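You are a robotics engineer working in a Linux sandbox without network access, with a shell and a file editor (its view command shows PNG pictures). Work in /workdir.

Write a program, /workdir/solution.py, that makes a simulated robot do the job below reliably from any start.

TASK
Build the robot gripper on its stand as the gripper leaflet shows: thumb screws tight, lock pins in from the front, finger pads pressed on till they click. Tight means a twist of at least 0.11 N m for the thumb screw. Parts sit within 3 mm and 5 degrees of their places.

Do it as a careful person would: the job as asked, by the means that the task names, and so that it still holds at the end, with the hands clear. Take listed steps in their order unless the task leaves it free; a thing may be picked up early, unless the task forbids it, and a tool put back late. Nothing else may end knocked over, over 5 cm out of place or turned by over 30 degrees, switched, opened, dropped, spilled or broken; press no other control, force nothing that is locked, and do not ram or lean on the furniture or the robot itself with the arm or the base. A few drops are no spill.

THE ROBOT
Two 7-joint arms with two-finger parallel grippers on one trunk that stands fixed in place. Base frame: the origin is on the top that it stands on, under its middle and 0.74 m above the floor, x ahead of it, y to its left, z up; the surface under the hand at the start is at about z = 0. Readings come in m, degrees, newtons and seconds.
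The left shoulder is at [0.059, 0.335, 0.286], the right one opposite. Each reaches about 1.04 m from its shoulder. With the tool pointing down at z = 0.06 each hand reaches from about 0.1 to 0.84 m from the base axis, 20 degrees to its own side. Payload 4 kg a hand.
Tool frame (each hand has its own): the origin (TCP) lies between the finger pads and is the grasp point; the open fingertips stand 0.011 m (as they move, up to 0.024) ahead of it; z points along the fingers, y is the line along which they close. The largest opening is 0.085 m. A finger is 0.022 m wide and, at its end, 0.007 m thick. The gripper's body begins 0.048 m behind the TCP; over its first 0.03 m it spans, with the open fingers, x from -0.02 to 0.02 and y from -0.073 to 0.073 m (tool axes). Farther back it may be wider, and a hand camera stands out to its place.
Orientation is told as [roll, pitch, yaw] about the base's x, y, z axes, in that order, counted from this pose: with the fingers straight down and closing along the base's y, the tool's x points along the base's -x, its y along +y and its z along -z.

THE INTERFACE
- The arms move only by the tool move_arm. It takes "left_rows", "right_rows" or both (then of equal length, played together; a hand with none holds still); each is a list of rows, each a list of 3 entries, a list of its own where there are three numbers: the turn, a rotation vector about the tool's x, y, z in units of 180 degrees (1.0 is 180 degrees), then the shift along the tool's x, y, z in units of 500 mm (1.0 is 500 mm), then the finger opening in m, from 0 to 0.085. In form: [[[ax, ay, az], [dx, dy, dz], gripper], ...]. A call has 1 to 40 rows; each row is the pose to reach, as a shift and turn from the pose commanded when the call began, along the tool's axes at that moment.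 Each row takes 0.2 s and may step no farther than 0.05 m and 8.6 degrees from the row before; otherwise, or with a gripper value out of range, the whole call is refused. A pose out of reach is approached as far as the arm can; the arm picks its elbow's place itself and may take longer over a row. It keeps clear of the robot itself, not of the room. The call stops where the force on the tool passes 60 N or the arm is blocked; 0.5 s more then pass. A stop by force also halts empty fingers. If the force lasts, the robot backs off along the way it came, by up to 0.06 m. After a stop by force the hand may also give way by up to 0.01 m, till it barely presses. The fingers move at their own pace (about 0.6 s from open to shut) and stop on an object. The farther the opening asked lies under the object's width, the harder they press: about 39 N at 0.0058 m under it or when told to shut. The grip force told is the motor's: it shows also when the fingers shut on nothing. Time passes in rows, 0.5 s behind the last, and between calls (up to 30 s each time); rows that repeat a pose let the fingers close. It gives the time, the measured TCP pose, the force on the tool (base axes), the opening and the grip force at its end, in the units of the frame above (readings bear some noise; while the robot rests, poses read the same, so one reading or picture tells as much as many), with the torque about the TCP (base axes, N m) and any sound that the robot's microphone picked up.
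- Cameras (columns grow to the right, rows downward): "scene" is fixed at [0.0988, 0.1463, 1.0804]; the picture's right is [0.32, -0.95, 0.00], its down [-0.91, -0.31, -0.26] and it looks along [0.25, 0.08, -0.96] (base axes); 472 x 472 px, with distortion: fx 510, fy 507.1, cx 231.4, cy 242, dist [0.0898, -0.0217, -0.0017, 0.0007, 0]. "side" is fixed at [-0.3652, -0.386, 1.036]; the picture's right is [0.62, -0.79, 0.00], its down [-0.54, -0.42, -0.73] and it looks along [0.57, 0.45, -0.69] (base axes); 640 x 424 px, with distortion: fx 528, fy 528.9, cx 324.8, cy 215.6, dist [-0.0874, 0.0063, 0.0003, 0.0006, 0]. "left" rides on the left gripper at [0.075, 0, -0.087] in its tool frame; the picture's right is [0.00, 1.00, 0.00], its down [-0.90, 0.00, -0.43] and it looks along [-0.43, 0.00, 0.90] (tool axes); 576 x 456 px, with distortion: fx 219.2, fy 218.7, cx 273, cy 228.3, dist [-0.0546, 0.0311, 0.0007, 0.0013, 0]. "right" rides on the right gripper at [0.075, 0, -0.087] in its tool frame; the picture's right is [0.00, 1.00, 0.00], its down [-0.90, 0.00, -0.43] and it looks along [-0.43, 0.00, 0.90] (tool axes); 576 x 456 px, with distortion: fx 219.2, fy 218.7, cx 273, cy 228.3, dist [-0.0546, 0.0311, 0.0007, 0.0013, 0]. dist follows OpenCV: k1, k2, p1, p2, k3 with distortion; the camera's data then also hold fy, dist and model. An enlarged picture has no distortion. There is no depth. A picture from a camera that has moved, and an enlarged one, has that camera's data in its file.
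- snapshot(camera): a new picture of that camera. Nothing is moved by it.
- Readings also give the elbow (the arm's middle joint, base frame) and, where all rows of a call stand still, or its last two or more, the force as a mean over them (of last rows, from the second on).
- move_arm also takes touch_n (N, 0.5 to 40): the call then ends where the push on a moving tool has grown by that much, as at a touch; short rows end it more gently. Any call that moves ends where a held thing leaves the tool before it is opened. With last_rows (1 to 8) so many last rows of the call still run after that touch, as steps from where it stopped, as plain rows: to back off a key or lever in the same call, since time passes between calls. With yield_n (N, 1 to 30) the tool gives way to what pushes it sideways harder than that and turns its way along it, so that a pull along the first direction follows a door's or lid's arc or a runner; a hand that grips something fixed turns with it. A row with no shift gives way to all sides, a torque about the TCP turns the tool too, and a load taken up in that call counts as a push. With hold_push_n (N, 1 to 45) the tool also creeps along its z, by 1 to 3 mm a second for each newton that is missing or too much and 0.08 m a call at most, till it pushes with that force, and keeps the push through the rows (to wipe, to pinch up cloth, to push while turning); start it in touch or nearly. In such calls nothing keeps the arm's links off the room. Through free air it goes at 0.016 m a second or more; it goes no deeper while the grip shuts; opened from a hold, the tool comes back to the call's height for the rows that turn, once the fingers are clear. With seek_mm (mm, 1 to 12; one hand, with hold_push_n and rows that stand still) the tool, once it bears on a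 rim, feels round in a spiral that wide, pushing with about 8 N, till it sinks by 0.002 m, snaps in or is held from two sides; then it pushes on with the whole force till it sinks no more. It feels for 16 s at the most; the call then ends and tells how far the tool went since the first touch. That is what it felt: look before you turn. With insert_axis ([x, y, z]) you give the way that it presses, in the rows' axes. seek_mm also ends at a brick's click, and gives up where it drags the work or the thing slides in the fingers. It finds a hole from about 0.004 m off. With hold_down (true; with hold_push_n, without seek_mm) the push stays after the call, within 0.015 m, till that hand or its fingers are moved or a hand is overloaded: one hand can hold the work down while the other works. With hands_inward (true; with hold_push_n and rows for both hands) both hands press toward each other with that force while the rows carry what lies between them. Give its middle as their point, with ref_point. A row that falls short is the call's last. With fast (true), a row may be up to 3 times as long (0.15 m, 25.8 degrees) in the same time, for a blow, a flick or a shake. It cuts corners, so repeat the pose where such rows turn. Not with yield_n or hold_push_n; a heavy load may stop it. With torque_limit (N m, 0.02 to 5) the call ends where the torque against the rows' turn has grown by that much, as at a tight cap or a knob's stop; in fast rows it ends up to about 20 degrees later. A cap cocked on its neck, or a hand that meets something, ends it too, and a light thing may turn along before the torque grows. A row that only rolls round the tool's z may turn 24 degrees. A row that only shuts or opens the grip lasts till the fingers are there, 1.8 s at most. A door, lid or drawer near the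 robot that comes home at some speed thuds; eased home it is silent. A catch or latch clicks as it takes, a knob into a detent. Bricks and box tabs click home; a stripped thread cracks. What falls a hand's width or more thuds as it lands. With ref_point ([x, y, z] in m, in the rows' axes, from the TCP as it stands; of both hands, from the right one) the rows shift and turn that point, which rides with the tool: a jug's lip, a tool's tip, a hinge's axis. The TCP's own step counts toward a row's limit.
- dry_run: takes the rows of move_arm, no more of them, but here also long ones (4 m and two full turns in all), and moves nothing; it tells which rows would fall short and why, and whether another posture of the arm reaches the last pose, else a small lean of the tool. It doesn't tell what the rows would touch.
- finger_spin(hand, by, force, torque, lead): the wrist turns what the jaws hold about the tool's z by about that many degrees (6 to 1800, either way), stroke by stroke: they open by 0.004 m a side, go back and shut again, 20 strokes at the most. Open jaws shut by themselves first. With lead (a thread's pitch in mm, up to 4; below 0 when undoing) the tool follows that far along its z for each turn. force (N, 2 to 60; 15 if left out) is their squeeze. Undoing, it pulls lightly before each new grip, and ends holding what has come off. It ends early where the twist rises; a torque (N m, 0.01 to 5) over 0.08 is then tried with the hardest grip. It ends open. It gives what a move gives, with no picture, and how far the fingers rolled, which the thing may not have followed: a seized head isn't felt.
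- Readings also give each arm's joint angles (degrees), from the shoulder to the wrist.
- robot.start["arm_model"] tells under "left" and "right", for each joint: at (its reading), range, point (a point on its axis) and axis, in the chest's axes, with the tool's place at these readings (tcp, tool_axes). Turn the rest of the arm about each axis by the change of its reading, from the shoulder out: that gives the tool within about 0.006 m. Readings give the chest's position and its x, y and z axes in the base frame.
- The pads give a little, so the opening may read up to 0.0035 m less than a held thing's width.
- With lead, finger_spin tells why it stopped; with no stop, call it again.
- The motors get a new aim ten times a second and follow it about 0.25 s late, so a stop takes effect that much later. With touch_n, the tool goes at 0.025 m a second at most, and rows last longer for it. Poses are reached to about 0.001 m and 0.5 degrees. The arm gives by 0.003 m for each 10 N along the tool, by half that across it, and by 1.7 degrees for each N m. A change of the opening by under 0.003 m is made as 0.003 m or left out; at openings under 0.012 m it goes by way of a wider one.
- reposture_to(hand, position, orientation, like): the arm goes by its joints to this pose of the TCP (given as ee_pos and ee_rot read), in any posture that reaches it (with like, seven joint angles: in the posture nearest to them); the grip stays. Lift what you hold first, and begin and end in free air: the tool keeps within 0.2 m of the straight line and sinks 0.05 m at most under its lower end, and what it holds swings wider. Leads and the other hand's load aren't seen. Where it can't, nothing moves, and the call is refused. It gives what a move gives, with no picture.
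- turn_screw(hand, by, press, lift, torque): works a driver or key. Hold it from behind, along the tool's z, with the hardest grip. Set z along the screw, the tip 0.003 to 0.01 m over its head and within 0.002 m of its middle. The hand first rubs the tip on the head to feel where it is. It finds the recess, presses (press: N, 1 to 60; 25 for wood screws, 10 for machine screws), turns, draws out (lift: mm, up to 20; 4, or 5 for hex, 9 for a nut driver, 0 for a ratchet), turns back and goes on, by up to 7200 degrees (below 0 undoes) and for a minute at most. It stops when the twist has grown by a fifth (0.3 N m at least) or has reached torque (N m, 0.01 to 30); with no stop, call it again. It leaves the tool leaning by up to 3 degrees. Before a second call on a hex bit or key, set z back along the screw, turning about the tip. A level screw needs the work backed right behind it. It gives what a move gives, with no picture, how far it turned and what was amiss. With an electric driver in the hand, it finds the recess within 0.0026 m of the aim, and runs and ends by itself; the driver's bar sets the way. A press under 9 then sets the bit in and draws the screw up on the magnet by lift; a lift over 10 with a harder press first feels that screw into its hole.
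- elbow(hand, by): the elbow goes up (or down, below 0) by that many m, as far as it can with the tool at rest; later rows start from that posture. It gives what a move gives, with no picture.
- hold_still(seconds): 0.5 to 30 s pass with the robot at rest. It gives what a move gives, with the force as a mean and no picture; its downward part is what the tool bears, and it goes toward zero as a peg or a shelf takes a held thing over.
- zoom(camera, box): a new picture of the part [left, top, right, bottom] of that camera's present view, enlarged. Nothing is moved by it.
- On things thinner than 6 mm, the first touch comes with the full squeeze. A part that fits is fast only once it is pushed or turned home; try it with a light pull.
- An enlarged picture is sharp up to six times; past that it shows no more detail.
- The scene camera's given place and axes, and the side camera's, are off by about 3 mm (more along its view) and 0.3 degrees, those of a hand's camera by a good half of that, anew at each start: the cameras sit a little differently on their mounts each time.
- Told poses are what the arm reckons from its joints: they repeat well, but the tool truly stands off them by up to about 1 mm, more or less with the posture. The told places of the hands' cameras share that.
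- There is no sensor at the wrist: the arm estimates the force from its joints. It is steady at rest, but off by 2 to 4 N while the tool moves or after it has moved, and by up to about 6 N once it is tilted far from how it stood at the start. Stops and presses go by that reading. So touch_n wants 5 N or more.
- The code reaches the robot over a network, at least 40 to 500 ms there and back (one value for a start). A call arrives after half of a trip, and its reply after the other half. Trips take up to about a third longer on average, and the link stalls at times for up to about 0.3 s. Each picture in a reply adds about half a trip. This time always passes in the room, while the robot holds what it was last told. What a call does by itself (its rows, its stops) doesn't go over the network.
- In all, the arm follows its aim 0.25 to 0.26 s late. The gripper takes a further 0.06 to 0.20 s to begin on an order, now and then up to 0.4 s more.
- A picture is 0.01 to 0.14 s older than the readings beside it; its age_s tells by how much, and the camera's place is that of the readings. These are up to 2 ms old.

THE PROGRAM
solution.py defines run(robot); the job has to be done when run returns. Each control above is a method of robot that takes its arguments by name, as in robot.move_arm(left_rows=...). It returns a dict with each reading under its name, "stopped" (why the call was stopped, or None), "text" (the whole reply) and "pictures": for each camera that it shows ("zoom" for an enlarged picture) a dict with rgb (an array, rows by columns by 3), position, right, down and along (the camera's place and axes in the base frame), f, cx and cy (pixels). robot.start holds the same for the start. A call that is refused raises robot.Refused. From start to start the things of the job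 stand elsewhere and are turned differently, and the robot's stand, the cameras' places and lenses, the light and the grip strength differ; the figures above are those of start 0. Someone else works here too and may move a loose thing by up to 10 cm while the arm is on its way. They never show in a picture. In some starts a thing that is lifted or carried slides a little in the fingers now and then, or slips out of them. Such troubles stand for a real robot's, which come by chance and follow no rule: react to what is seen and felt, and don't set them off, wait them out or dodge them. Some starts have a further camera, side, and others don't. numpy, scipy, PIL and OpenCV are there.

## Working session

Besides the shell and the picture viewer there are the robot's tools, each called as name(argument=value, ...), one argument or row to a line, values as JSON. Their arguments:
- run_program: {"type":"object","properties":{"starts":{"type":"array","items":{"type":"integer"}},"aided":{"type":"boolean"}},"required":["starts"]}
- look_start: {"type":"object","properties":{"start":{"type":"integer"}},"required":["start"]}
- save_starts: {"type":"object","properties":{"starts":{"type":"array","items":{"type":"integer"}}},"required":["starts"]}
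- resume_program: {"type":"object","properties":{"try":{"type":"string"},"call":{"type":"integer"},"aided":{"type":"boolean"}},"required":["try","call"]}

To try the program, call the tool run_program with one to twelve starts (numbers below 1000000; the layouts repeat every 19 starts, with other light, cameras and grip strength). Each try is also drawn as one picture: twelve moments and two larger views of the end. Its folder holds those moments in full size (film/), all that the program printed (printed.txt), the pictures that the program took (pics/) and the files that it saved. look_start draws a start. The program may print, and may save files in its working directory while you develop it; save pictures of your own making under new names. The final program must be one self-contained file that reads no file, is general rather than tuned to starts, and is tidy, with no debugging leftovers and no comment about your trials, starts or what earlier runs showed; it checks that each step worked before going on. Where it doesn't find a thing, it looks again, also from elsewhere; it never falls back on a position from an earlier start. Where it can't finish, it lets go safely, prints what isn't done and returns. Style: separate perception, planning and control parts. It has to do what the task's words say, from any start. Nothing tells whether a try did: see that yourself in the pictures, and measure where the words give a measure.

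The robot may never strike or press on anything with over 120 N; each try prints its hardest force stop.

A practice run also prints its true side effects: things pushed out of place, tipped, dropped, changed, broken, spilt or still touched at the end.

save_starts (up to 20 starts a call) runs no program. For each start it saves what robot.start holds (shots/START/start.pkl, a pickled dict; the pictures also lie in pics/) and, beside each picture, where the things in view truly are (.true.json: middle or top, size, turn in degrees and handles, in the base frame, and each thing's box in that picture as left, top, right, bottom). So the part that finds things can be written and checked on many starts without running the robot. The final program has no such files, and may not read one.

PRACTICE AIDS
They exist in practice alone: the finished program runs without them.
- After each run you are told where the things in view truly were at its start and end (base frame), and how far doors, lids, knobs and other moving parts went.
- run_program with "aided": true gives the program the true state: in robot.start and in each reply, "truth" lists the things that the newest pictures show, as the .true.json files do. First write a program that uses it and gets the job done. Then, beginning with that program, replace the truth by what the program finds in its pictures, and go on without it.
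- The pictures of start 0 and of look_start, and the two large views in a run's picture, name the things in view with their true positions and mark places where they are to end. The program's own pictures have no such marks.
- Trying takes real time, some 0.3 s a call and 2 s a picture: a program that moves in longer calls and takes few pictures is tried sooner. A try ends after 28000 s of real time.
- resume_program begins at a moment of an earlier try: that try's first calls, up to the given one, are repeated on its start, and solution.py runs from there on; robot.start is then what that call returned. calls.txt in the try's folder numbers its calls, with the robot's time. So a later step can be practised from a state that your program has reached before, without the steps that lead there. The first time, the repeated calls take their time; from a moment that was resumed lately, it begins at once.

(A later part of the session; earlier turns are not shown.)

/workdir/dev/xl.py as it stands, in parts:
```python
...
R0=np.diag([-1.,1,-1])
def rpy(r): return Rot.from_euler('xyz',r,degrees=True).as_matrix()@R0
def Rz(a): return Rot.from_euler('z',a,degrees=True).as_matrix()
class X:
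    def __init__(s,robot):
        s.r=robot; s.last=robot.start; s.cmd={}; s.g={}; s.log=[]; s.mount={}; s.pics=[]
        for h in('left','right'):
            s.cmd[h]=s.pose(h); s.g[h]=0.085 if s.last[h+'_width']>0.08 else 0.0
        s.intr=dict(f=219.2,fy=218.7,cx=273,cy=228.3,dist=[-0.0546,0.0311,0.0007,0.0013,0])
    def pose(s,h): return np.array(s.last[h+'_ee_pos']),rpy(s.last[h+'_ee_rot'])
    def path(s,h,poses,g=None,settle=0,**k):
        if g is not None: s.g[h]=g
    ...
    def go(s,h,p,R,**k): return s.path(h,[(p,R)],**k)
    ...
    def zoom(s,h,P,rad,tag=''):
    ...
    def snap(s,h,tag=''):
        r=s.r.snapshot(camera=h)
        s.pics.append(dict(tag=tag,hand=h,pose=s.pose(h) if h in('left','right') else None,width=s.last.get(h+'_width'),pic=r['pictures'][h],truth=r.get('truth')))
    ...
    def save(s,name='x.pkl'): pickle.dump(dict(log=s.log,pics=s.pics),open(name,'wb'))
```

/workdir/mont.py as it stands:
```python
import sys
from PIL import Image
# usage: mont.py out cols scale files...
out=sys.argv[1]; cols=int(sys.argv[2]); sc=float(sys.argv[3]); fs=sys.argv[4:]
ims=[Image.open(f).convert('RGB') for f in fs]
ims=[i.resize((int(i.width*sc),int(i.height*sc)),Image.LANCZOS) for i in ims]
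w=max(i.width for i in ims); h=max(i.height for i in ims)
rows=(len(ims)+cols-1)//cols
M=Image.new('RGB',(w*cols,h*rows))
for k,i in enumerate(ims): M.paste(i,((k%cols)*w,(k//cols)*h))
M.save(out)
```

run_program(
  starts=[2,11],
)

```text
start 2: the program ran to its end; ended at 74 s after 39 calls; force stops 0; side effects: none; picture: runs/005_start2/film.png
truly, at the start (base frame, m): jaw rack middle [0.173, 0.222, 0.018], turned -130.0 degrees; gripper finger middle [0.439, 0.426, 0.042], turned -94.0 degrees; lock pin middle [0.315, 0.419, 0.026], turned -94.0 degrees; jaw sensor middle [0.359, 0.255, 0.033], turned -94.0 degrees; jaw rack middle [0.448, 0.156, 0.018], turned -158.0 degrees; gripper finger middle [0.456, -0.094, 0.042], turned 89.0 degrees; lock pin middle [0.318, -0.08, 0.026], turned -96.0 degrees; jaw sensor middle [0.356, -0.246, 0.033], turned -96.0 degrees; jaw pinion middle [0.241, 0.094, 0.012], turned -60.0 degrees; gripper cover middle [0.425, -0.204, 0.019], turned -96.0 degrees; wrist camera middle [0.099, 0.101, 0.01], turned -147.0 degrees; finger pad middle [0.298, 0.282, 0.019], turned 131.0 degrees; thumb screw middle [0.363, 0.306, 0.027], turned 86.0 degrees; finger pad middle [0.292, -0.227, 0.019], turned -96.0 degrees; thumb screw middle [0.362, -0.195, 0.027], turned 84.0 degrees; gripper leaflet middle [0.638, 0.065, 0.133], turned -93.0 degrees
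truly, at the end (base frame, m): jaw rack middle [0.173, 0.222, 0.018], turned -130.0 degrees; gripper finger middle [0.439, 0.426, 0.042], turned -94.0 degrees; lock pin middle [0.315, 0.419, 0.026], turned -94.0 degrees; jaw sensor middle [0.359, 0.255, 0.033], turned -94.0 degrees; jaw rack middle [0.448, 0.156, 0.018], turned -158.0 degrees; gripper finger middle [0.456, -0.094, 0.042], turned 89.0 degrees; lock pin middle [0.318, -0.08, 0.026], turned -96.0 degrees; jaw sensor middle [0.356, -0.246, 0.033], turned -96.0 degrees; jaw pinion middle [0.241, 0.094, 0.012], turned -60.0 degrees; gripper cover middle [0.425, -0.204, 0.019], turned -96.0 degrees; wrist camera middle [0.099, 0.101, 0.01], turned -147.0 degrees; finger pad middle [0.298, 0.282, 0.019], turned 131.0 degrees; thumb screw middle [0.363, 0.306, 0.027], turned 86.0 degrees; finger pad middle [0.292, -0.227, 0.019], turned -96.0 degrees; thumb screw middle [0.362, -0.195, 0.027], turned 84.0 degrees; right parts board middle [0.361, -0.164, 0.018], turned -96.0 degrees
1.0263147354125977 51.3 [0.3604, -0.051, 0.2505] [0.1, 0.1, -119.6] [44.7, 16.8, 2.6, 97.3, -0.7, 65.7, 18.5] None
52.6 [0.3602, -0.0509, 0.2505] [0.0, 0.1, -119.9] [44.8, 16.8, 2.7, 97.3, -0.9, 65.7, 18.2]
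fast 1.0480189323425293 55.0 [0.6021, -0.1885, 0.2506] [0.1, 0.2, -120.0] [17.7, 36.5, 6.4, 65.2, -3.9, 78.3, 48.3] None
56.3 [0.602, -0.1883, 0.2501] [0.1, 0.2, -119.9] [17.7, 36.6, 6.4, 65.2, -4.0, 78.3, 48.3]
fast 0.8288297653198242 58.0 [0.3584, -0.0484, 0.2508] [0.4, 0.3, -120.0] [45.1, 16.7, 2.2, 97.4, -0.4, 65.5, 17.2] None
59.4 [0.3591, -0.0489, 0.2508] [0.0, 0.0, -120.0] [44.7, 17.0, 2.2, 97.1, -0.7, 65.9, 17.6]
rep 0.8431508541107178 61.4 [0.3605, -0.0499, 0.2202] [0.0, 0.1, -120.0] [44.3, 18.9, 2.0, 100.5, -0.7, 60.6, 17.9] None
rep 1.1039395332336426 63.3 [0.36, -0.2008, 0.2202] [0.0, 0.1, -120.0] [28.3, 8.5, 6.0, 114.7, -1.1, 56.7, 38.3] None
rep 2.412907361984253 68.8 [0.3595, -0.1998, 0.2201] [0.3, -0.1, -29.9] [25.5, 8.4, 2.7, 114.9, -0.6, 56.4, 127.6] None
rep 1.3350777626037598 71.4 [0.3601, -0.2005, 0.2196] [-0.3, 0.1, -29.9] [-2.3, 11.0, -29.8, 113.5, 6.6, 57.4, 119.5] None
time: 71.4
left_ee_pos: [0.5011, 0.4644, 0.3363]
left_ee_rot: [0.0, 0.0, 0.0]
left_force: [0.6, -0.4, -0.2]
left_ft_torque: [0.14, -0.02, 0.06]
left_width: 0.0852
left_gripper_force: 0.0
left_joint angles: [5.4, 22.2, 34.8, 76.4, -12.5, 85.1, -151.6]
left_elbow: [0.2232, 0.3209, 0.674]
right_ee_pos: [0.3601, -0.2005, 0.2196]
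right_ee_rot: [-0.3, 0.1, -29.9]
right_force: [-0.1, 0.4, 0.9]
right_ft_torque: [-0.06, 0.09, 0.17]
right_width: 0.0852
right_gripper_force: 0.0
right_joint angles: [-2.3, 11.0, -29.8, 113.5, 6.6, 57.4, 119.5]
right_elbow: [0.1369, -0.3391, 0.699]
chest position: [-0.0001, 0.0001, 0.2858]
chest axes: [[1.0, 0.0, 0.0], [0.0, 1.0, 0.0], [0.0, 0.0, 1.0]]
elbow 1.1813011169433594 time: 74.1
left_ee_pos: [0.5011, 0.4644, 0.3363]
left_ee_rot: [0.0, 0.0, 0.0]
left_force: [0.6, -0.5, -0.2]
left_ft_torque: [0.15, -0.01, 0.07]
left_width: 0.0852
left_gripper_force: 0.1
left_joint angles: [5.4, 22.3, 34.8, 76.4, -12.5, 85.1, -151.6]
left_elbow: [0.2232, 0.3209, 0.674]
right_ee_pos: [0.3598, -0.1997, 0.2199]
right_ee_rot: [0.1, -0.1, -29.9]
right_force: [0.4, -0.2, 0.8]
right_ft_torque: [0.19, 0.07, 0.1]
right_width: 0.0852
right_gripper_force: 0.0
right_joint angles: [-34.6, 30.5, -82.4, 113.0, 33.3, 66.4, 88.8]
right_elbow: [0.225, -0.4568, 0.6519]
chest position: [-0.0001, 0.0001, 0.2858]
chest axes: [[1.0, 0.0, 0.0], [0.0, 1.0, 0.0], [0.0, 0.0, 1.0]]

start 11: the program ran to its end; ended at 68 s after 39 calls; force stops 0; side effects: none; picture: runs/005_start11/film.png
truly, at the start (base frame, m): jaw rack middle [0.271, 0.126, 0.024], turned 96.0 degrees; gripper finger middle [0.39, 0.346, 0.042], turned -67.0 degrees; lock pin middle [0.276, 0.342, 0.026], turned -89.0 degrees; jaw sensor middle [0.335, 0.182, 0.033], turned -89.0 degrees; jaw rack middle [0.156, 0.024, 0.018], turned 29.0 degrees; gripper finger middle [0.446, -0.129, 0.042], turned -95.0 degrees; lock pin middle [0.321, -0.133, 0.026], turned -95.0 degrees; jaw sensor middle [0.362, -0.298, 0.033], turned -95.0 degrees; jaw pinion middle [0.473, 0.28, 0.012], turned 91.0 degrees; gripper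 cover middle [0.43, -0.255, 0.019], turned -95.0 degrees; wrist camera middle [0.271, -0.02, 0.01], turned 88.0 degrees; finger pad middle [0.269, 0.192, 0.019], turned -89.0 degrees; thumb screw middle [0.334, 0.234, 0.027], turned 91.0 degrees; finger pad middle [0.297, -0.28, 0.019], turned -95.0 degrees; thumb screw middle [0.366, -0.247, 0.027], turned 85.0 degrees; gripper leaflet middle [0.626, 0.096, 0.133], turned -89.0 degrees
truly, at the end (base frame, m): jaw rack middle [0.271, 0.126, 0.024], turned 96.0 degrees; gripper finger middle [0.39, 0.346, 0.042], turned -67.0 degrees; lock pin middle [0.276, 0.342, 0.026], turned -89.0 degrees; jaw sensor middle [0.335, 0.182, 0.033], turned -89.0 degrees; jaw rack middle [0.156, 0.024, 0.018], turned 29.0 degrees; gripper finger middle [0.446, -0.129, 0.042], turned -95.0 degrees; lock pin middle [0.321, -0.133, 0.026], turned -95.0 degrees; jaw sensor middle [0.362, -0.298, 0.033], turned -95.0 degrees; jaw pinion middle [0.473, 0.28, 0.012], turned 91.0 degrees; gripper cover middle [0.43, -0.255, 0.019], turned -95.0 degrees; wrist camera middle [0.271, -0.02, 0.01], turned 88.0 degrees; finger pad middle [0.269, 0.192, 0.019], turned -89.0 degrees; thumb screw middle [0.334, 0.234, 0.027], turned 91.0 degrees; finger pad middle [0.297, -0.28, 0.019], turned -95.0 degrees; thumb screw middle [0.366, -0.247, 0.027], turned 85.0 degrees; right parts board middle [0.365, -0.216, 0.018], turned -95.0 degrees
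4]
fast 1.047311544418335 47.1 [0.3605, -0.0496, 0.25] [0.0, 0.2, -119.9] [29.2, 18.2, -18.1, 96.7, 6.1, 65.9, 11.2] None
48.3 [0.3602, -0.0495, 0.2503] [-0.1, 0.3, -120.0] [29.2, 18.1, -18.0, 96.7, 5.9, 65.8, 11.3]
fast 0.9727010726928711 50.4 [0.6023, -0.1895, 0.2508] [0.0, 0.0, -119.9] [8.4, 37.5, -12.0, 64.3, 7.4, 78.9, 40.7] None
51.5 [0.6018, -0.1886, 0.2508] [0.0, 0.0, -119.9] [8.4, 37.5, -12.0, 64.4, 7.4, 78.8, 40.6]
fast 0.9604554176330566 53.7 [0.3607, -0.0498, 0.2498] [0.0, 0.0, -119.9] [29.4, 18.3, -17.9, 96.5, 6.0, 66.2, 11.3] None
55.0 [0.3608, -0.0498, 0.2499] [0.0, 0.0, -119.9] [29.4, 18.3, -17.9, 96.5, 6.0, 66.2, 11.3]
rep 0.767911434173584 56.8 [0.3599, -0.0506, 0.2196] [0.0, 0.0, -119.9] [28.2, 20.4, -19.7, 100.0, 7.7, 61.0, 9.7] None
rep 1.1279170513153076 58.8 [0.36, -0.2003, 0.2206] [0.0, 0.1, -119.9] [9.1, 9.4, -16.0, 114.1, 3.0, 56.8, 33.5] None
rep 2.292776346206665 64.1 [0.3602, -0.2002, 0.2202] [0.2, 0.1, -30.2] [8.0, 9.6, -17.2, 114.1, 3.2, 56.8, 123.1] None
rep 0.9354727268218994 65.8 [0.3602, -0.2, 0.2206] [0.2, 0.1, -30.2] [-2.6, 10.7, -29.7, 113.7, 6.1, 57.0, 119.8] None
time: 65.8
left_ee_pos: [0.4738, 0.2647, 0.3112]
left_ee_rot: [-0.1, 0.0, -0.1]
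left_force: [0.2, 0.2, 0.3]
left_ft_torque: [-0.01, 0.03, 0.03]
left_width: 0.0852
left_gripper_force: 0.0
left_joint angles: [-35.8, 33.0, -75.2, 85.9, 31.8, 85.4, 140.6]
left_elbow: [0.2359, 0.4689, 0.6419]
right_ee_pos: [0.3602, -0.2, 0.2206]
right_ee_rot: [0.2, 0.1, -30.2]
right_force: [-0.5, -0.2, 0.4]
right_ft_torque: [0.04, -0.04, 0.19]
right_width: 0.0852
right_gripper_force: 0.0
right_joint angles: [-2.6, 10.7, -29.7, 113.7, 6.1, 57.0, 119.8]
right_elbow: [0.1348, -0.34, 0.7]
chest position: [-0.0001, -0.0002, 0.2856]
chest axes: [[1.0, 0.0, 0.0], [0.0, 1.0, 0.0], [0.0, 0.0, 1.0]]
elbow 1.095229148864746 time: 68.3
left_ee_pos: [0.4738, 0.2647, 0.3112]
left_ee_rot: [-0.1, 0.0, -0.1]
left_force: [0.2, 0.0, 0.3]
left_ft_torque: [0.02, 0.04, 0.03]
left_width: 0.0852
left_gripper_force: 0.1
left_joint angles: [-35.8, 33.0, -75.2, 85.9, 31.8, 85.4, 140.6]
left_elbow: [0.2359, 0.4689, 0.6419]
right_ee_pos: [0.36, -0.1999, 0.2195]
right_ee_rot: [0.1, 0.1, -30.2]
right_force: [0.5, -1.2, 0.6]
right_ft_torque: [0.13, 0.09, 0.16]
right_width: 0.0852
right_gripper_force: 0.0
right_joint angles: [-34.6, 30.4, -82.0, 113.0, 33.0, 66.2, 88.9]
right_elbow: [0.2251, -0.457, 0.652]
chest position: [-0.0001, -0.0002, 0.2856]
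chest axes: [[1.0, 0.0, 0.0], [0.0, 1.0, 0.0], [0.0, 0.0, 1.0]]
```

```bash
cd /workdir; d=$(ls -d runs/*start2 | tail -1); cat $d/printed.txt | cut -c1-220 | grep -v '^left\|^chest'; ls -ld --time-style=full-iso runs/*; ls -l --time-style=full-iso runs/*/solution.py
```

```text
mv right 1.4 [ 0.3593 -0.0498  0.2504] [-0.1, -0.2, 0.0] err [-0.7  0.2  0.4] q [27.8, 18.4, -20.3, 96.6, 7.0, 66.2, 130.0] F [0.7, -0.1, 0.3] w 0.0852 None
mv right 3.2 [ 0.3597 -0.0498  0.2501] [-0.1, 0.0, -40.0] err [-0.3  0.2  0.1] q [32.9, 17.9, -13.2, 96.5, 4.4, 66.2, 92.7] F [0.0, -0.9, 0.7] w 0.0852 None
mv right 5.0 [ 0.3595 -0.0497  0.2506] [0.2, -0.2, -79.9] err [-0.5  0.3  0.6] q [38.2, 17.2, -6.4, 96.9, 2.4, 65.9, 54.8] F [0.4, -1.6, -0.4] w 0.0852 None
mv right 6.9 [ 0.3601 -0.0509  0.2503] [0.0, -0.1, -120.0] err [ 0.1 -0.9  0.3] q [44.9, 17.0, 2.7, 97.1, -0.8, 66.1, 18.1] F [0.1, 0.6, 0.5] w 0.0852 None
mv right 8.7 [ 0.3598 -0.0502  0.2501] [-0.1, -0.1, -160.1] err [-0.2 -0.2  0.1] q [49.7, 17.0, 9.3, 97.3, -3.1, 66.1, -19.7] F [0.4, -0.1, 1.2] w 0.0852 None
mv right 10.4 [ 0.3593 -0.0506  0.2498] [-0.1, -0.2, 160.0] err [-0.7 -0.6 -0.2] q [54.8, 17.0, 15.9, 97.7, -5.3, 66.0, -57.4] F [-0.3, -0.1, 0.1] w 0.0852 None
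mv right 12.2 [ 0.3597 -0.0499  0.2504] [0.0, 0.1, 119.7] err [-0.3  0.1  0.4] q [61.8, 17.6, 25.0, 97.7, -7.9, 66.5, -94.9] F [0.1, 0.7, -0.2] w 0.0852 None
mv right 14.0 [ 0.3595 -0.0503  0.2502] [0.2, 0.1, 160.1] err [-0.5 -0.3  0.2] q [55.5, 17.2, 16.5, 97.4, -5.1, 66.3, -57.5] F [0.2, -0.2, 1.0] w 0.0852 None
mv right 15.8 [ 0.3599 -0.0497  0.2501] [0.0, 0.0, -159.7] err [-0.1  0.3  0.1] q [49.2, 17.0, 8.4, 97.3, -2.6, 65.9, -19.9] F [-0.1, -1.9, 0.2] w 0.0852 None
mv right 17.6 [ 0.3593 -0.0502  0.2507] [0.2, 0.0, -119.9] err [-0.7 -0.2  0.7] q [43.3, 16.9, 0.4, 97.1, 0.0, 65.9, 17.2] F [-0.3, -0.7, 0.5] w 0.0852 None
mv right 19.2 [0.3591 0.1007 0.2501] [0.2, -0.2, -120.1] err [-0.9  0.7  0.1] q [55.5, 31.9, 0.4, 73.5, 0.0, 74.8, 4.8] F [0.2, 0.1, 0.6] w 0.0852 None
mv right 20.8 [ 0.3597 -0.0509  0.2504] [0.1, 0.2, -120.1] err [-0.3 -0.9  0.4] q [43.4, 16.8, 0.8, 97.4, -0.2, 65.6, 17.4] F [-0.1, 0.9, 0.1] w 0.0852 None
mv right 22.5 [ 0.3598 -0.2005  0.2503] [0.1, 0.1, -120.1] err [-0.2 -0.5  0.3] q [28.4, 6.2, 5.9, 111.1, -0.7, 62.6, 37.6] F [0.2, -0.5, 0.6] w 0.0852 None
mv right 24.2 [ 0.3593 -0.3507  0.2502] [0.1, 0.0, -120.1] err [-0.7 -0.7  0.2] q [11.9, 2.5, 16.9, 115.3, -0.8, 62.2, 65.3] F [0.4, 0.3, 0.5] w 0.0852 None
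mv right 26.5 [ 0.3597 -0.2008  0.2499] [0.1, 0.0, -120.1] err [-0.3 -0.8 -0.1] q [26.8, 6.3, 4.0, 111.1, -0.3, 62.6, 37.2] F [-0.4, -0.5, 0.8] w 0.0852 None
mv right 28.1 [ 0.36   -0.0503  0.2502] [0.2, -0.2, -120.1] err [ 0.  -0.3  0.2] q [44.1, 17.1, 1.4, 97.0, -0.1, 66.1, 17.2] F [-0.7, -0.4, -0.7] w 0.0852 None
mv right 30.2 [ 0.3598 -0.0498  0.1507] [0.2, 0.0, -120.0] err [-0.2  0.2  0.7] q [43.5, 24.5, 0.6, 107.0, -0.2, 48.4, 17.2] F [-0.3, -0.6, -0.1] w 0.0852 None
mv right 31.6 [ 0.2489 -0.0506  0.1502] [0.3, 0.1, -120.0] err [-1.1 -0.6  0.2] q [56.3, 16.7, 0.4, 120.1, 0.3, 43.1, 3.8] F [0.6, -0.3, 0.7] w 0.0852 None
mv right 33.2 [ 0.36   -0.0505  0.2504] [0.1, 0.0, -120.0] err [ 0.  -0.5  0.4] q [44.9, 16.9, 2.7, 97.2, -0.8, 65.9, 17.9] F [-0.8, -1.0, -0.1] w 0.0852 None
mv right 34.8 [ 0.3597 -0.0498  0.2507] [30.0, 0.1, -120.3] err [-0.3  0.2  0.7] q [68.8, 17.7, 5.0, 104.6, 31.9, 64.0, -20.2] F [0.7, -1.4, 0.6] w 0.0852 None
mv right 36.3 [ 0.36   -0.05    0.2507] [0.2, -0.1, -119.8] err [0.  0.  0.7] q [44.4, 17.0, 1.8, 97.0, -0.3, 66.0, 17.7] F [0.1, -0.2, -0.9] w 0.0852 None
mv right 38.1 [ 0.3597 -0.0497  0.2499] [0.1, 30.0, -119.8] err [-0.3  0.3 -0.1] q [32.7, 2.0, -0.4, 124.8, -28.0, 28.9, 48.9] F [1.0, -0.5, -0.2] w 0.0852 None
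mv right 39.8 [ 0.3604 -0.0505  0.2504] [0.0, 0.2, -120.2] err [ 0.4 -0.5  0.4] q [44.8, 16.9, 2.7, 97.3, -0.9, 65.8, 18.0] F [-0.3, -0.4, 0.9] w 0.0852 None
41.6 [0.3602, -0.0503, 0.2501] [0.0, 0.1, -120.2] [44.8, 16.9, 2.7, 97.3, -0.9, 65.8, 18.0]
43.4 [0.3602, -0.0503, 0.2501] [0.0, 0.1, -120.2] [44.8, 16.9, 2.7, 97.3, -0.9, 65.8, 18.0]
45.1 [0.3602, -0.0503, 0.2501] [0.0, 0.1, -120.2] [44.8, 16.9, 2.7, 97.3, -0.9, 65.8, 18.0]
fast 1.2898852825164795 48.0 [0.3602, -0.0507, 0.2506] [0.0, -0.3, 140.1] [93.7, 35.5, 83.1, 98.8, -36.2, 79.0, -44.1] None
49.3 [0.3601, -0.0506, 0.2506] [0.0, -0.3, 140.2] [93.7, 35.5, 83.0, 98.7, -36.2, 79.0, -44.1]
fast 1.0263147354125977 51.3 [0.3604, -0.051, 0.2505] [0.1, 0.1, -119.6] [44.7, 16.8, 2.6, 97.3, -0.7, 65.7, 18.5] None
52.6 [0.3602, -0.0509, 0.2505] [0.0, 0.1, -119.9] [44.8, 16.8, 2.7, 97.3, -0.9, 65.7, 18.2]
fast 1.0480189323425293 55.0 [0.6021, -0.1885, 0.2506] [0.1, 0.2, -120.0] [17.7, 36.5, 6.4, 65.2, -3.9, 78.3, 48.3] None
56.3 [0.602, -0.1883, 0.2501] [0.1, 0.2, -119.9] [17.7, 36.6, 6.4, 65.2, -4.0, 78.3, 48.3]
fast 0.8288297653198242 58.0 [0.3584, -0.0484, 0.2508] [0.4, 0.3, -120.0] [45.1, 16.7, 2.2, 97.4, -0.4, 65.5, 17.2] None
59.4 [0.3591, -0.0489, 0.2508] [0.0, 0.0, -120.0] [44.7, 17.0, 2.2, 97.1, -0.7, 65.9, 17.6]
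rep 0.8431508541107178 61.4 [0.3605, -0.0499, 0.2202] [0.0, 0.1, -120.0] [44.3, 18.9, 2.0, 100.5, -0.7, 60.6, 17.9] None
rep 1.1039395332336426 63.3 [0.36, -0.2008, 0.2202] [0.0, 0.1, -120.0] [28.3, 8.5, 6.0, 114.7, -1.1, 56.7, 38.3] None
rep 2.412907361984253 68.8 [0.3595, -0.1998, 0.2201] [0.3, -0.1, -29.9] [25.5, 8.4, 2.7, 114.9, -0.6, 56.4, 127.6] None
rep 1.3350777626037598 71.4 [0.3601, -0.2005, 0.2196] [-0.3, 0.1, -29.9] [-2.3, 11.0, -29.8, 113.5, 6.6, 57.4, 119.5] None
time: 71.4
right_ee_pos: [0.3601, -0.2005, 0.2196]
right_ee_rot: [-0.3, 0.1, -29.9]
right_force: [-0.1, 0.4, 0.9]
right_ft_torque: [-0.06, 0.09, 0.17]
right_width: 0.0852
right_gripper_force: 0.0
right_joint angles: [-2.3, 11.0, -29.8, 113.5, 6.6, 57.4, 119.5]
right_elbow: [0.1369, -0.3391, 0.699]
elbow 1.1813011169433594 time: 74.1
right_ee_pos: [0.3598, -0.1997, 0.2199]
right_ee_rot: [0.1, -0.1, -29.9]
right_force: [0.4, -0.2, 0.8]
right_ft_torque: [0.19, 0.07, 0.1]
right_width: 0.0852
right_gripper_force: 0.0
right_joint angles: [-34.6, 30.5, -82.4, 113.0, 33.3, 66.4, 88.8]
right_elbow: [0.225, -0.4568, 0.6519]
drwxr-xr-x 4 agent agent 4096 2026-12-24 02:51:48.468065898 +0000 runs/002_start0
drwxr-xr-x 4 agent agent 4096 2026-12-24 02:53:52.632060322 +0000 runs/003_start2
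drwxr-xr-x 4 agent agent 4096 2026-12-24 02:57:12.900051328 +0000 runs/004_start9
drwxr-xr-x 4 agent agent 4096 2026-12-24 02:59:27.900045265 +0000 runs/005_start11
drwxr-xr-x 4 agent agent 4096 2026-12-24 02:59:30.852045133 +0000 runs/005_start2
-rw-r--r-- 1 agent agent  477 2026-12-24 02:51:34.942085068 +0000 runs/002_start0/solution.py
-rw-r--r-- 1 agent agent 2020 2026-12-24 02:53:30.369805446 +0000 runs/003_start2/solution.py
-rw-r--r-- 1 agent agent  978 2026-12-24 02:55:45.434860553 +0000 runs/004_start9/solution.py
-rw-r--r-- 1 agent agent 1847 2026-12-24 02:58:38.712509650 +0000 runs/005_start11/solution.py
-rw-r--r-- 1 agent agent 1847 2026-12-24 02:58:38.330210006 +0000 runs/005_start2/solution.py
```

```bash
cd /workdir; cat > dev/m00_base.py <<'E'
"""Builds the robot gripper on its stand, step by step as its leaflet shows.

The file has five parts: geometry and the shapes of the things, perception
(finding those shapes in pictures), planning (grasps, postures, paths), control
(the robot's calls) and the job itself. Poses are 4 x 4 matrices in the base
frame and lengths are in metres, unless a name or a comment says otherwise.
"""
import itertools

import cv2
import numpy as np
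from scipy.spatial import ConvexHull
from scipy.spatial.transform import Rotation

cv2.setNumThreads(1)

# ============================================================================
# Geometry
# ============================================================================

MM = 0.001
X, Y, Z = np.eye(3)
HANDS = ("left", "right")
TOOL_DOWN = np.diag([-1.0, 1.0, -1.0])


def unit(v):
    v = np.asarray(v, float)
    return v / np.maximum(np.linalg.norm(v, axis=-1, keepdims=True), 1e-12)


def turn(axis, degrees):
    return Rotation.from_rotvec(unit(axis) * np.radians(degrees)).as_matrix()


def pose(position=(0, 0, 0), rotation=None):
    T = np.eye(4)
    T[:3, 3] = position
    if rotation is not None:
        T[:3, :3] = rotation
    return T


def inverse(T):
    return pose(-T[:3, :3].T @ T[:3, 3], T[:3, :3].T)


def place(T, points):
    return np.asarray(points) @ T[:3, :3].T + T[:3, 3]


def shifted(T, offset):
    """The pose moved by an offset given in the base frame."""
    return pose(T[:3, 3] + offset, T[:3, :3])


def rotvec(R):
    return Rotation.from_matrix(R).as_rotvec()


def angle(a, b):
    return np.degrees(np.arccos(np.clip(unit(a) @ unit(b), -1, 1)))


def apart(A, B):
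    """Distance and angle (degrees) between two poses."""
    return (np.linalg.norm(A[:3, 3] - B[:3, 3]),
            np.degrees(np.linalg.norm(rotvec(A[:3, :3].T @ B[:3, :3]))))


def between(A, B, share):
    spin = Rotation.from_rotvec(rotvec(A[:3, :3].T @ B[:3, :3]) * share).as_matrix()
    return pose(A[:3, 3] + (B[:3, 3] - A[:3, 3]) * share, A[:3, :3] @ spin)


def heading(v):
    return np.degrees(np.arctan2(v[1], v[0]))


def wrap(degrees):
    return (degrees + 180) % 360 - 180
E
cat > dev/m30_kin.py <<'E'
from m00_base import *
# ---8<---
def spin_matrices(axis, radians):
    """Rotations about one axis by many angles."""
    K = np.cross(np.eye(3), axis)
    s, c = np.sin(radians)[..., None, None], np.cos(radians)[..., None, None]
    return np.eye(3) + s * K + (1 - c) * (K @ K)


class Kinematics:
    """One arm's joints: where its links are, and which postures reach a pose."""

    SWIVELS = np.array([0, 15, -15, 30, -30, 45, -45, 60, -60])

    def __init__(self, model, chest):
        self.limits = np.array(model["range"], float)
        self.points = place(chest, model["point"])
        self.axes = np.array(model["axis"]) @ chest[:3, :3].T
        self.tool = chest @ pose(model["tcp"], np.array(model["tool_axes"]).T)
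        joints, axes, tools = self.forward(-np.array([model["at"]], float))
        self.points, self.axes, self.tool = joints[0], axes[0], tools[0]
        self.signs = np.sign([a[2 - k % 2] for k, a in enumerate(self.axes)])
        self.shoulder = self.points[1]
        self.upper = self.points[3, 2] - self.points[1, 2]
        self.fore = self.points[5, 2] - self.points[3, 2]
        self.wrist = self.tool[2, 3] - self.points[5, 2]

    def forward(self, q):
        """Joint places, joint axes and tool poses for rows of joint angles."""
        q = np.radians(np.atleast_2d(q))
        R, t = np.tile(np.eye(3), (len(q), 1, 1)), np.zeros((len(q), 3))
        joints, axes = [], []
        for point, axis, value in zip(self.points, self.axes, q.T):
            joints.append(R @ point + t)
            axes.append(R @ axis)
            R = R @ spin_matrices(unit(axis), value)
            t = joints[-1] - R @ point
        tools = np.tile(np.eye(4), (len(q), 1, 1))
        tools[:, :3, :3], tools[:, :3, 3] = R @ self.tool[:3, :3], R @ self.tool[:3, 3] + t
        return np.stack(joints, 1), np.stack(axes, 1), tools

    def _elbow_up(self, T):
        """Closed-form postures (poses x swivels x 7) of the arm without its small offsets."""
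        reach = T[:, :3, 3] - self.wrist * T[:, :3, 2] - self.shoulder
        length = np.linalg.norm(reach, axis=1)
        along = reach / length[:, None]
        up = unit(Z - along * along[:, 2:])
        side = np.cross(along, up)
        lift = np.clip((self.upper ** 2 + length ** 2 - self.fore ** 2) / (2 * self.upper * length), -1, 1)
        swivel = np.radians(self.SWIVELS)[None, :, None]
        out = np.cos(swivel) * up[:, None] + np.sin(swivel) * side[:, None]
        upper = lift[:, None, None] * along[:, None] + np.sqrt(1 - lift ** 2)[:, None, None] * out
        fore = unit(reach[:, None] - self.upper * upper)
        back = np.where(np.sum(upper[..., :2] * along[:, None, :2], -1) < 0, -1, 1)
        a1 = np.arctan2(back * upper[..., 1], back * upper[..., 0])
        a2 = back * np.arccos(np.clip(upper[..., 2], -1, 1))
        R = spin_matrices(Z, a1) @ spin_matrices(Y, a2)
        v = np.einsum("nsji,nsj->nsi", R, fore)
        a3, a4 = np.arctan2(v[..., 1], v[..., 0]), np.arccos(np.clip(v[..., 2], -1, 1))
        R = R @ spin_matrices(Z, a3) @ spin_matrices(Y, a4)
        M = R.swapaxes(-1, -2) @ (T[:, :3, :3] @ self.tool[:3, :3].T)[:, None]
        a5, a6 = np.arctan2(M[..., 1, 2], M[..., 0, 2]), np.arccos(np.clip(M[..., 2, 2], -1, 1))
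        a7 = np.arctan2(M[..., 2, 1], -M[..., 2, 0])
        return np.degrees(np.stack([a1, a2, a3, a4, a5, a6, a7], -1)) * self.signs

    def track(self, q, T, steps=3):
        """The postures nearest to q that reach the poses T, as the arm itself would take them.

        Also tells which of them do reach their pose.
        """
        q = np.array(q, float)
        for step in range(steps + 1):
            joints, axes, tools = self.forward(q)
            spin = T[:, :3, :3] @ tools[:, :3, :3].swapaxes(1, 2)
            error = np.hstack([T[:, :3, 3] - tools[:, :3, 3], Rotation.from_matrix(spin).as_rotvec()])
            if step == steps:
                return q, (np.abs(error[:, :3]).max(1) < MM) & (np.abs(error[:, 3:]).max(1) < 0.005)
            J = np.concatenate([np.cross(axes, tools[:, None, :3, 3] - joints), axes], 2)
            gain = np.linalg.solve(J.swapaxes(1, 2) @ J + 1e-5 * np.eye(6), error[..., None])
            q += np.degrees(np.clip((J @ gain)[..., 0], -0.5, 0.5))

    def margin(self, q):
        """How many degrees a posture keeps from the joints' ends and from a straight elbow or wrist."""
        room = np.minimum(q - self.limits[:, 0], self.limits[:, 1] - q)
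        room[..., 3] = 4 * np.minimum(self.limits[3, 1] - q[..., 3], (q[..., 3] - 14) / 2)
        room[..., 5] = np.minimum(room[..., 5], np.abs(q[..., 5]) * 1.5 - 8)
        return room.min(-1)

    def postures(self, T):
        """For each pose a posture per swivel of the elbow, and whether it reaches the pose."""
        T = np.asarray(T)
        q = self._elbow_up(T)
        shape = q.shape
        q, reached = self.track(q.reshape(-1, 7), np.repeat(T, shape[1], 0))
        return wrap(q).reshape(shape), reached.reshape(shape[:2])
E
cat > tmp/t.py <<'E'
import sys,pickle,time; sys.path.insert(0,'/workdir/dev')
from m30_kin import *
np.set_printoptions(precision=4,suppress=True,linewidth=200)
d=pickle.load(open('shots/9/start.pkl','rb'))
chest=pose(d['chest position'],np.array(d['chest axes']).T)
K={h:Kinematics(d['arm_model'][h],chest) for h in HANDS}
for h in HANDS:
    k=K[h]; print(k.points,k.axes,k.tool,k.signs,k.upper,k.fore,k.wrist)
L=pickle.load(open('runs/004_start9/x.pkl','rb'))['log']
for h,r in L[::3]:
    T=pose(r[h+'_ee_pos'],Rotation.from_euler('xyz',r[h+'_ee_rot'],degrees=True).as_matrix()@TOOL_DOWN)
    j,a,t=K[h].forward(r[h+'_joint angles']); print(apart(t[0],T),j[0,3]-r[h+'_elbow'])
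t=time.time(); q,ok=K[h].postures([T]); print(time.time()-t,q,ok,K[h].margin(q),r[h+'_joint angles'])
t=time.time(); q,ok=K[h].postures([T]*200); print(time.time()-t)
E
python3 tmp/t.py; python3 mont.py tmp/a.png 3 1 shots/{2,5,9,13,15,17}/pics/000_side.png
```

```text
[[0.06   0.33   0.1574]
 [0.06   0.3354 0.2857]
 [0.06   0.3417 0.496 ]
 [0.0599 0.3354 0.7065]
 [0.06   0.3291 0.9149]
 [0.06   0.3288 1.0208]
 [0.06   0.3287 1.1882]] [[ 0.      0.     -1.    ]
 [-0.0004  1.      0.    ]
 [ 0.     -0.      1.    ]
 [-0.0004  1.     -0.    ]
 [ 0.      0.      1.    ]
 [-0.0005  1.     -0.    ]
 [-0.      0.      1.    ]] [[-1.      0.0005 -0.      0.06  ]
 [-0.0005 -1.      0.      0.3287]
 [-0.      0.      1.      1.3303]
 [ 0.      0.      0.      1.    ]] [-1.  1.  1.  1.  1.  1.  1.] 0.42079976698416083 0.3143366086593933 0.3095000175186071
[[ 0.0602 -0.33    0.1574]
 [ 0.0602 -0.3353  0.2857]
 [ 0.0602 -0.3417  0.4961]
 [ 0.0601 -0.3353  0.7065]
 [ 0.0601 -0.3289  0.915 ]
 [ 0.0601 -0.3288  1.0209]
 [ 0.0601 -0.3286  1.1884]] [[ 0.      0.      1.    ]
 [-0.0004  1.      0.    ]
 [ 0.0001 -0.0001 -1.    ]
 [-0.0004  1.     -0.0001]
 [-0.     -0.0001 -1.    ]
 [-0.0005  1.     -0.0001]
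 [ 0.0001 -0.     -1.    ]] [[-1.      0.0005 -0.0001  0.0601]
 [-0.0005 -1.      0.     -0.3286]
 [-0.0001  0.      1.      1.3304]
 [ 0.      0.      0.      1.    ]] [ 1.  1. -1.  1. -1.  1. -1.] 0.4208236682481484 0.31440554903634554 0.30949994399107617
(np.float64(7.113341555186132e-05), np.float64(0.07312306518554267)) [ 0.0003 -0.0001  0.0001]
(np.float64(0.0004989100282404648), np.float64(0.11716131759170686)) [ 0.0001  0.0006 -0.0001]
(np.float64(0.00013716209524996376), np.float64(0.0745093505667094)) [ 0.0006  0.0005 -0.0002]
(np.float64(0.0004941417729878554), np.float64(0.04198695957608541)) [0.0004 0.0005 0.0004]
(np.float64(0.0004140831946293934), np.float64(0.07524030628647213)) [ 0.0004  0.0002 -0.0007]
(np.float64(0.0006167294752533078), np.float64(0.13807871061487695)) [-0.0001  0.0001 -0.0003]
(np.float64(0.00022701290183668502), np.float64(0.10206047026180433)) [ 0.0001 -0.0005 -0.0001]
(np.float64(0.0005434320248108791), np.float64(0.08598981707970782)) [ 0.0007 -0.0004  0.0001]
0.00467991828918457 [[[  43.8962   16.341     0.0929  133.4607   -0.0516   30.3431  136.2188]
  [  11.4754   21.644   -40.5615  132.403    25.6235   33.6427  108.1974]
  [  77.6511   19.1091   42.2869  134.5758  -23.5221   33.4423  163.0009]
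  [  -3.2313   31.2647  -63.7205  132.0136   43.8816   42.118    87.6485]
  [  94.3993   27.4072   67.8144  135.0212  -40.0253   41.4356 -176.8267]
  [  -8.4802   42.0344  -77.888   131.8941   54.8103   53.1551   74.0814]
  [ 100.6114   38.063    83.3184  135.1577  -50.3607   52.5629 -162.7196]
  [  -9.4493   53.1304  -88.5671  131.8709   61.4011   65.5007   64.399 ]
  [ 101.8578   49.4003   94.4459  135.1848  -56.3771   65.2004 -152.6906]]] [[ True  True  True  True  True  True  True  True  True]] [[37.5146 42.464  11.9991 51.9456 -1.8267 52.4237 12.2804 51.4993 22.3094]] [-9.4, 55.2, -90.3, 131.8, 62.3, 67.8, 63.0]
0.06551647186279297
```

View /workdir/tmp/a.png

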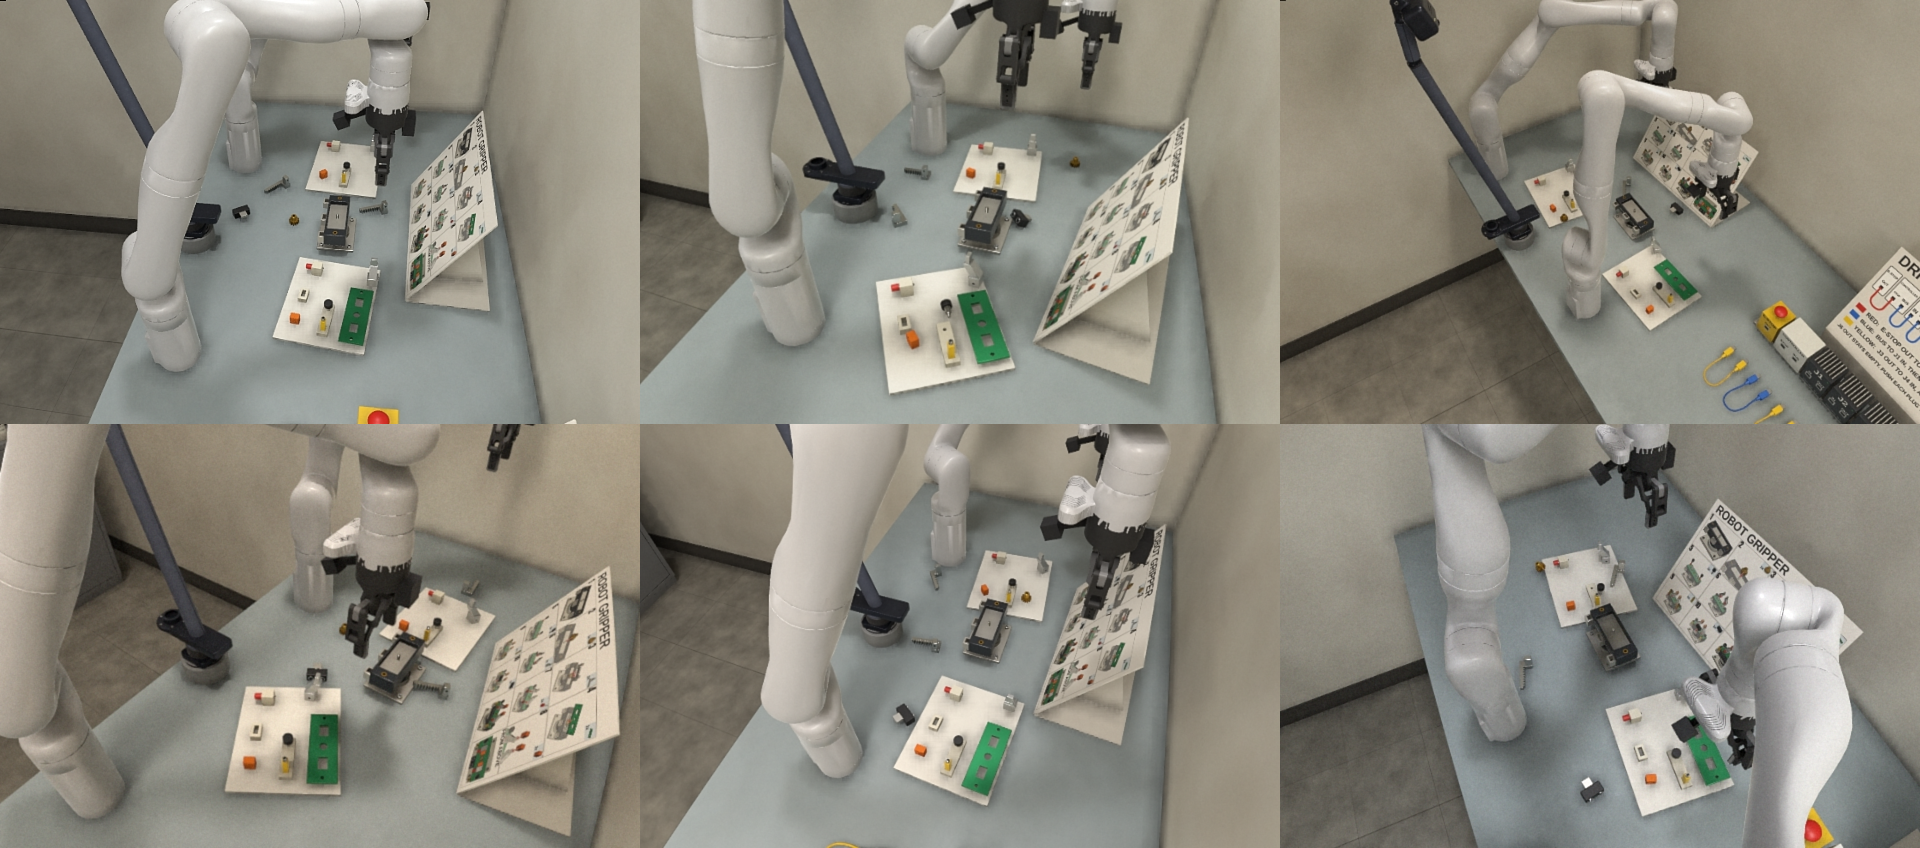

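```bash
cd /workdir; cat >> dev/xl.py <<'E'
from m30_kin import *
import pickle as _p
def kin(start):
    d=start if 'arm_model' in start else _p.load(open('/workdir/shots/9/start.pkl','rb'))
    chest=pose(d['chest position'],np.array(d['chest axes']).T)
    return {h:Kinematics(d['arm_model'][h],chest) for h in HANDS}
def best(K,h,T):
    q,ok=K[h].postures([T]); m=np.where(ok[0],np.minimum(K[h].margin(q[0]),20),-99)-np.abs(K[h].SWIVELS)*0.1
    i=np.argmax(m); return q[0,i],m[i]
def jump(x,h,p,R,lift=0.06):
    if not hasattr(x,'K'): x.K=kin(x.r.start)
    T=pose(p,R); q,m=best(x.K,h,shifted(T,[0,0,lift])); q2,m2=best(x.K,h,T)
    if min(m,m2)<-2: print('infeasible',h,p,m,m2); return False
    p0,Ra=x.cmd[h]
    if p0[2]<0.17: x.go(h,[p0[0],p0[1],0.17],Ra)
    p1=np.array(p)+[0,0,lift]
    try: x.last=x.r.reposture_to(hand=h,position=[float(v) for v in p1],orientation=[float(v) for v in Rot.from_matrix(R@R0).as_euler('xyz',degrees=True)],like=[float(v) for v in q])
    except x.r.Refused as e: print('refused',e); return False
    x.cmd[h]=(p1,R); print('jump',h,x.last['time'],np.round(q),x.last[h+'_joint angles'],x.last['stopped'])
    if lift: x.go(h,p,R,settle=2)
    return True
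def viewpose(P,yaw,tilt,d,off=22):
    R=Rz(yaw)@Rot.from_euler('y',-tilt,degrees=True).as_matrix()@R0
    C=np.array(P)-d*(R@np.array([-np.sin(np.radians(off)),0,np.cos(np.radians(off))]))
    return C-R@np.array([0.075,0,-0.0875]),R
E
cat > solution.py <<'E'
import sys; sys.path.insert(0,'/workdir/dev')
from xl import *
def run(robot):
    x=X_(robot)
    s=int(__import__('os').getcwd().split('start')[-1])
    if s==9:
        jump(x,'left',[0.3,0.5,0.35],rpy([0,0,90]),0)
        h='right'
        views=[('housing',[0.345,-0.135,0.04],0.09,[(0,30,0.24),(-90,30,0.24),(-45,30,0.24),(90,30,0.24),(0,0,0.22),(-90,0,0.22),(180,0,0.22),(90,0,0.22)]),
               ('rack2',[0.422,0.002,0.018],0.05,[(-32,35,0.22),(58,35,0.22),(-122,35,0.22),(148,0,0.18)]),
               ('rack',[0.211,-0.138,0.018],0.05,[(196,35,0.22),(106,35,0.22),(-74,35,0.22)]),
               ('finger',[0.349,-0.277,0.042],0.05,[(65,35,0.24),(-25,35,0.24),(-115,35,0.24),(155,25,0.24)]),
               ('camera',[0.508,-0.17,0.01],0.035,[(0,0,0.17),(5,35,0.22),(95,30,0.22),(-85,30,0.22)]),
               ('pinion',[0.163,-0.01,0.02],0.025,[(180,0,0.17),(90,0,0.17),(90,35,0.22),(180,35,0.22)]),
               ('screwsensor',[0.212,0.04,0.03],0.05,[(175,35,0.22),(85,35,0.22),(130,35,0.22)]),
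               ('pin',[0.168,0.18,0.026],0.04,[(85,35,0.22),(175,35,0.22),(90,0,0.18)]),
               ('pad',[0.149,0.045,0.019],0.03,[(96,35,0.22),(186,35,0.22)]),
               ]
        for n,P,rad,vs in views:
            for yaw,tilt,d in vs:
                p,R=viewpose(P,yaw,tilt,d,22 if tilt else 5)
                if jump(x,h,p,R): x.zoom(h,P,rad,f'{n} {yaw} {tilt}')
    else:
        # the left camera looks at the right hand
        jump(x,'right',[0.33,-0.08,0.25],rpy([0,0,-90]),0)
        P=np.array([0.33,-0.08,0.31])
        R=rpy([0,0,0]); R=Rz(-90)@Rot.from_euler('y',-70,degrees=True).as_matrix()@R0
        C=P+[0,0.33,0]; jump(x,'left',C-R@np.array([0.075,0,-0.0875]),R,0)
        for yaw in (-90,-180,-270):
            x.go('right',[0.33,-0.08,0.25],rpy([0,0,yaw+45])); x.go('right',[0.33,-0.08,0.25],rpy([0,0,yaw]))
            for w in (0.085,0.055,0.03,0.012,0.0) if yaw==-90 else (0.085,0.012):
                x.go('right',[0.33,-0.08,0.25],rpy([0,0,yaw]),g=w,settle=4)
                if w==0.085: x.zoom('left',P+[0,0,0.04],0.16,f'hand {yaw} {w}'); x.pics[-1]['other']=x.pose('right');x.pics[-1]['ow']=x.last['right_width']
                x.zoom('left',P-[0,0,0.02],0.08,f'hand {yaw} {w}'); x.pics[-1]['other']=x.pose('right');x.pics[-1]['ow']=x.last['right_width']
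                if yaw==-90: x.zoom('right',[0.33,-0.08,0.26],0.06,f'own {w}')
        jump(x,'left',[0.3,0.5,0.35],rpy([0,0,90]),0)
        x.go('right',[0.33,-0.08,0.25],rpy([0,0,-225]),g=0.085)
        R=Rz(0)@Rot.from_euler('y',-35,degrees=True).as_matrix()@R0
        jump(x,'right',[0.43,-0.075,0.25],R,0)
        x.snap('right','leaflet')
        for j in range(3):
            for i in range(4):
                P=np.array([0.644,-0.075,0.133])+Rz(5)@np.array([(1-j)*0.045-0.02,(1.5-i)*0.1,(1-j)*0.072-0.02])
                x.zoom('right',P,0.062,f'leaf {j} {i}')
        p,R=viewpose([0,0,0.1],180,35,0.4,22); jump(x,'right',p,R,0); x.snap('right','mast')
        p,R=viewpose([0,0,0.1],130,35,0.4,22); jump(x,'right',p,R,0); x.snap('right','mast')
    x.save()
E
sed -i 's/^class X:/class X_:/' dev/xl.py
```

```text
(no output)
```

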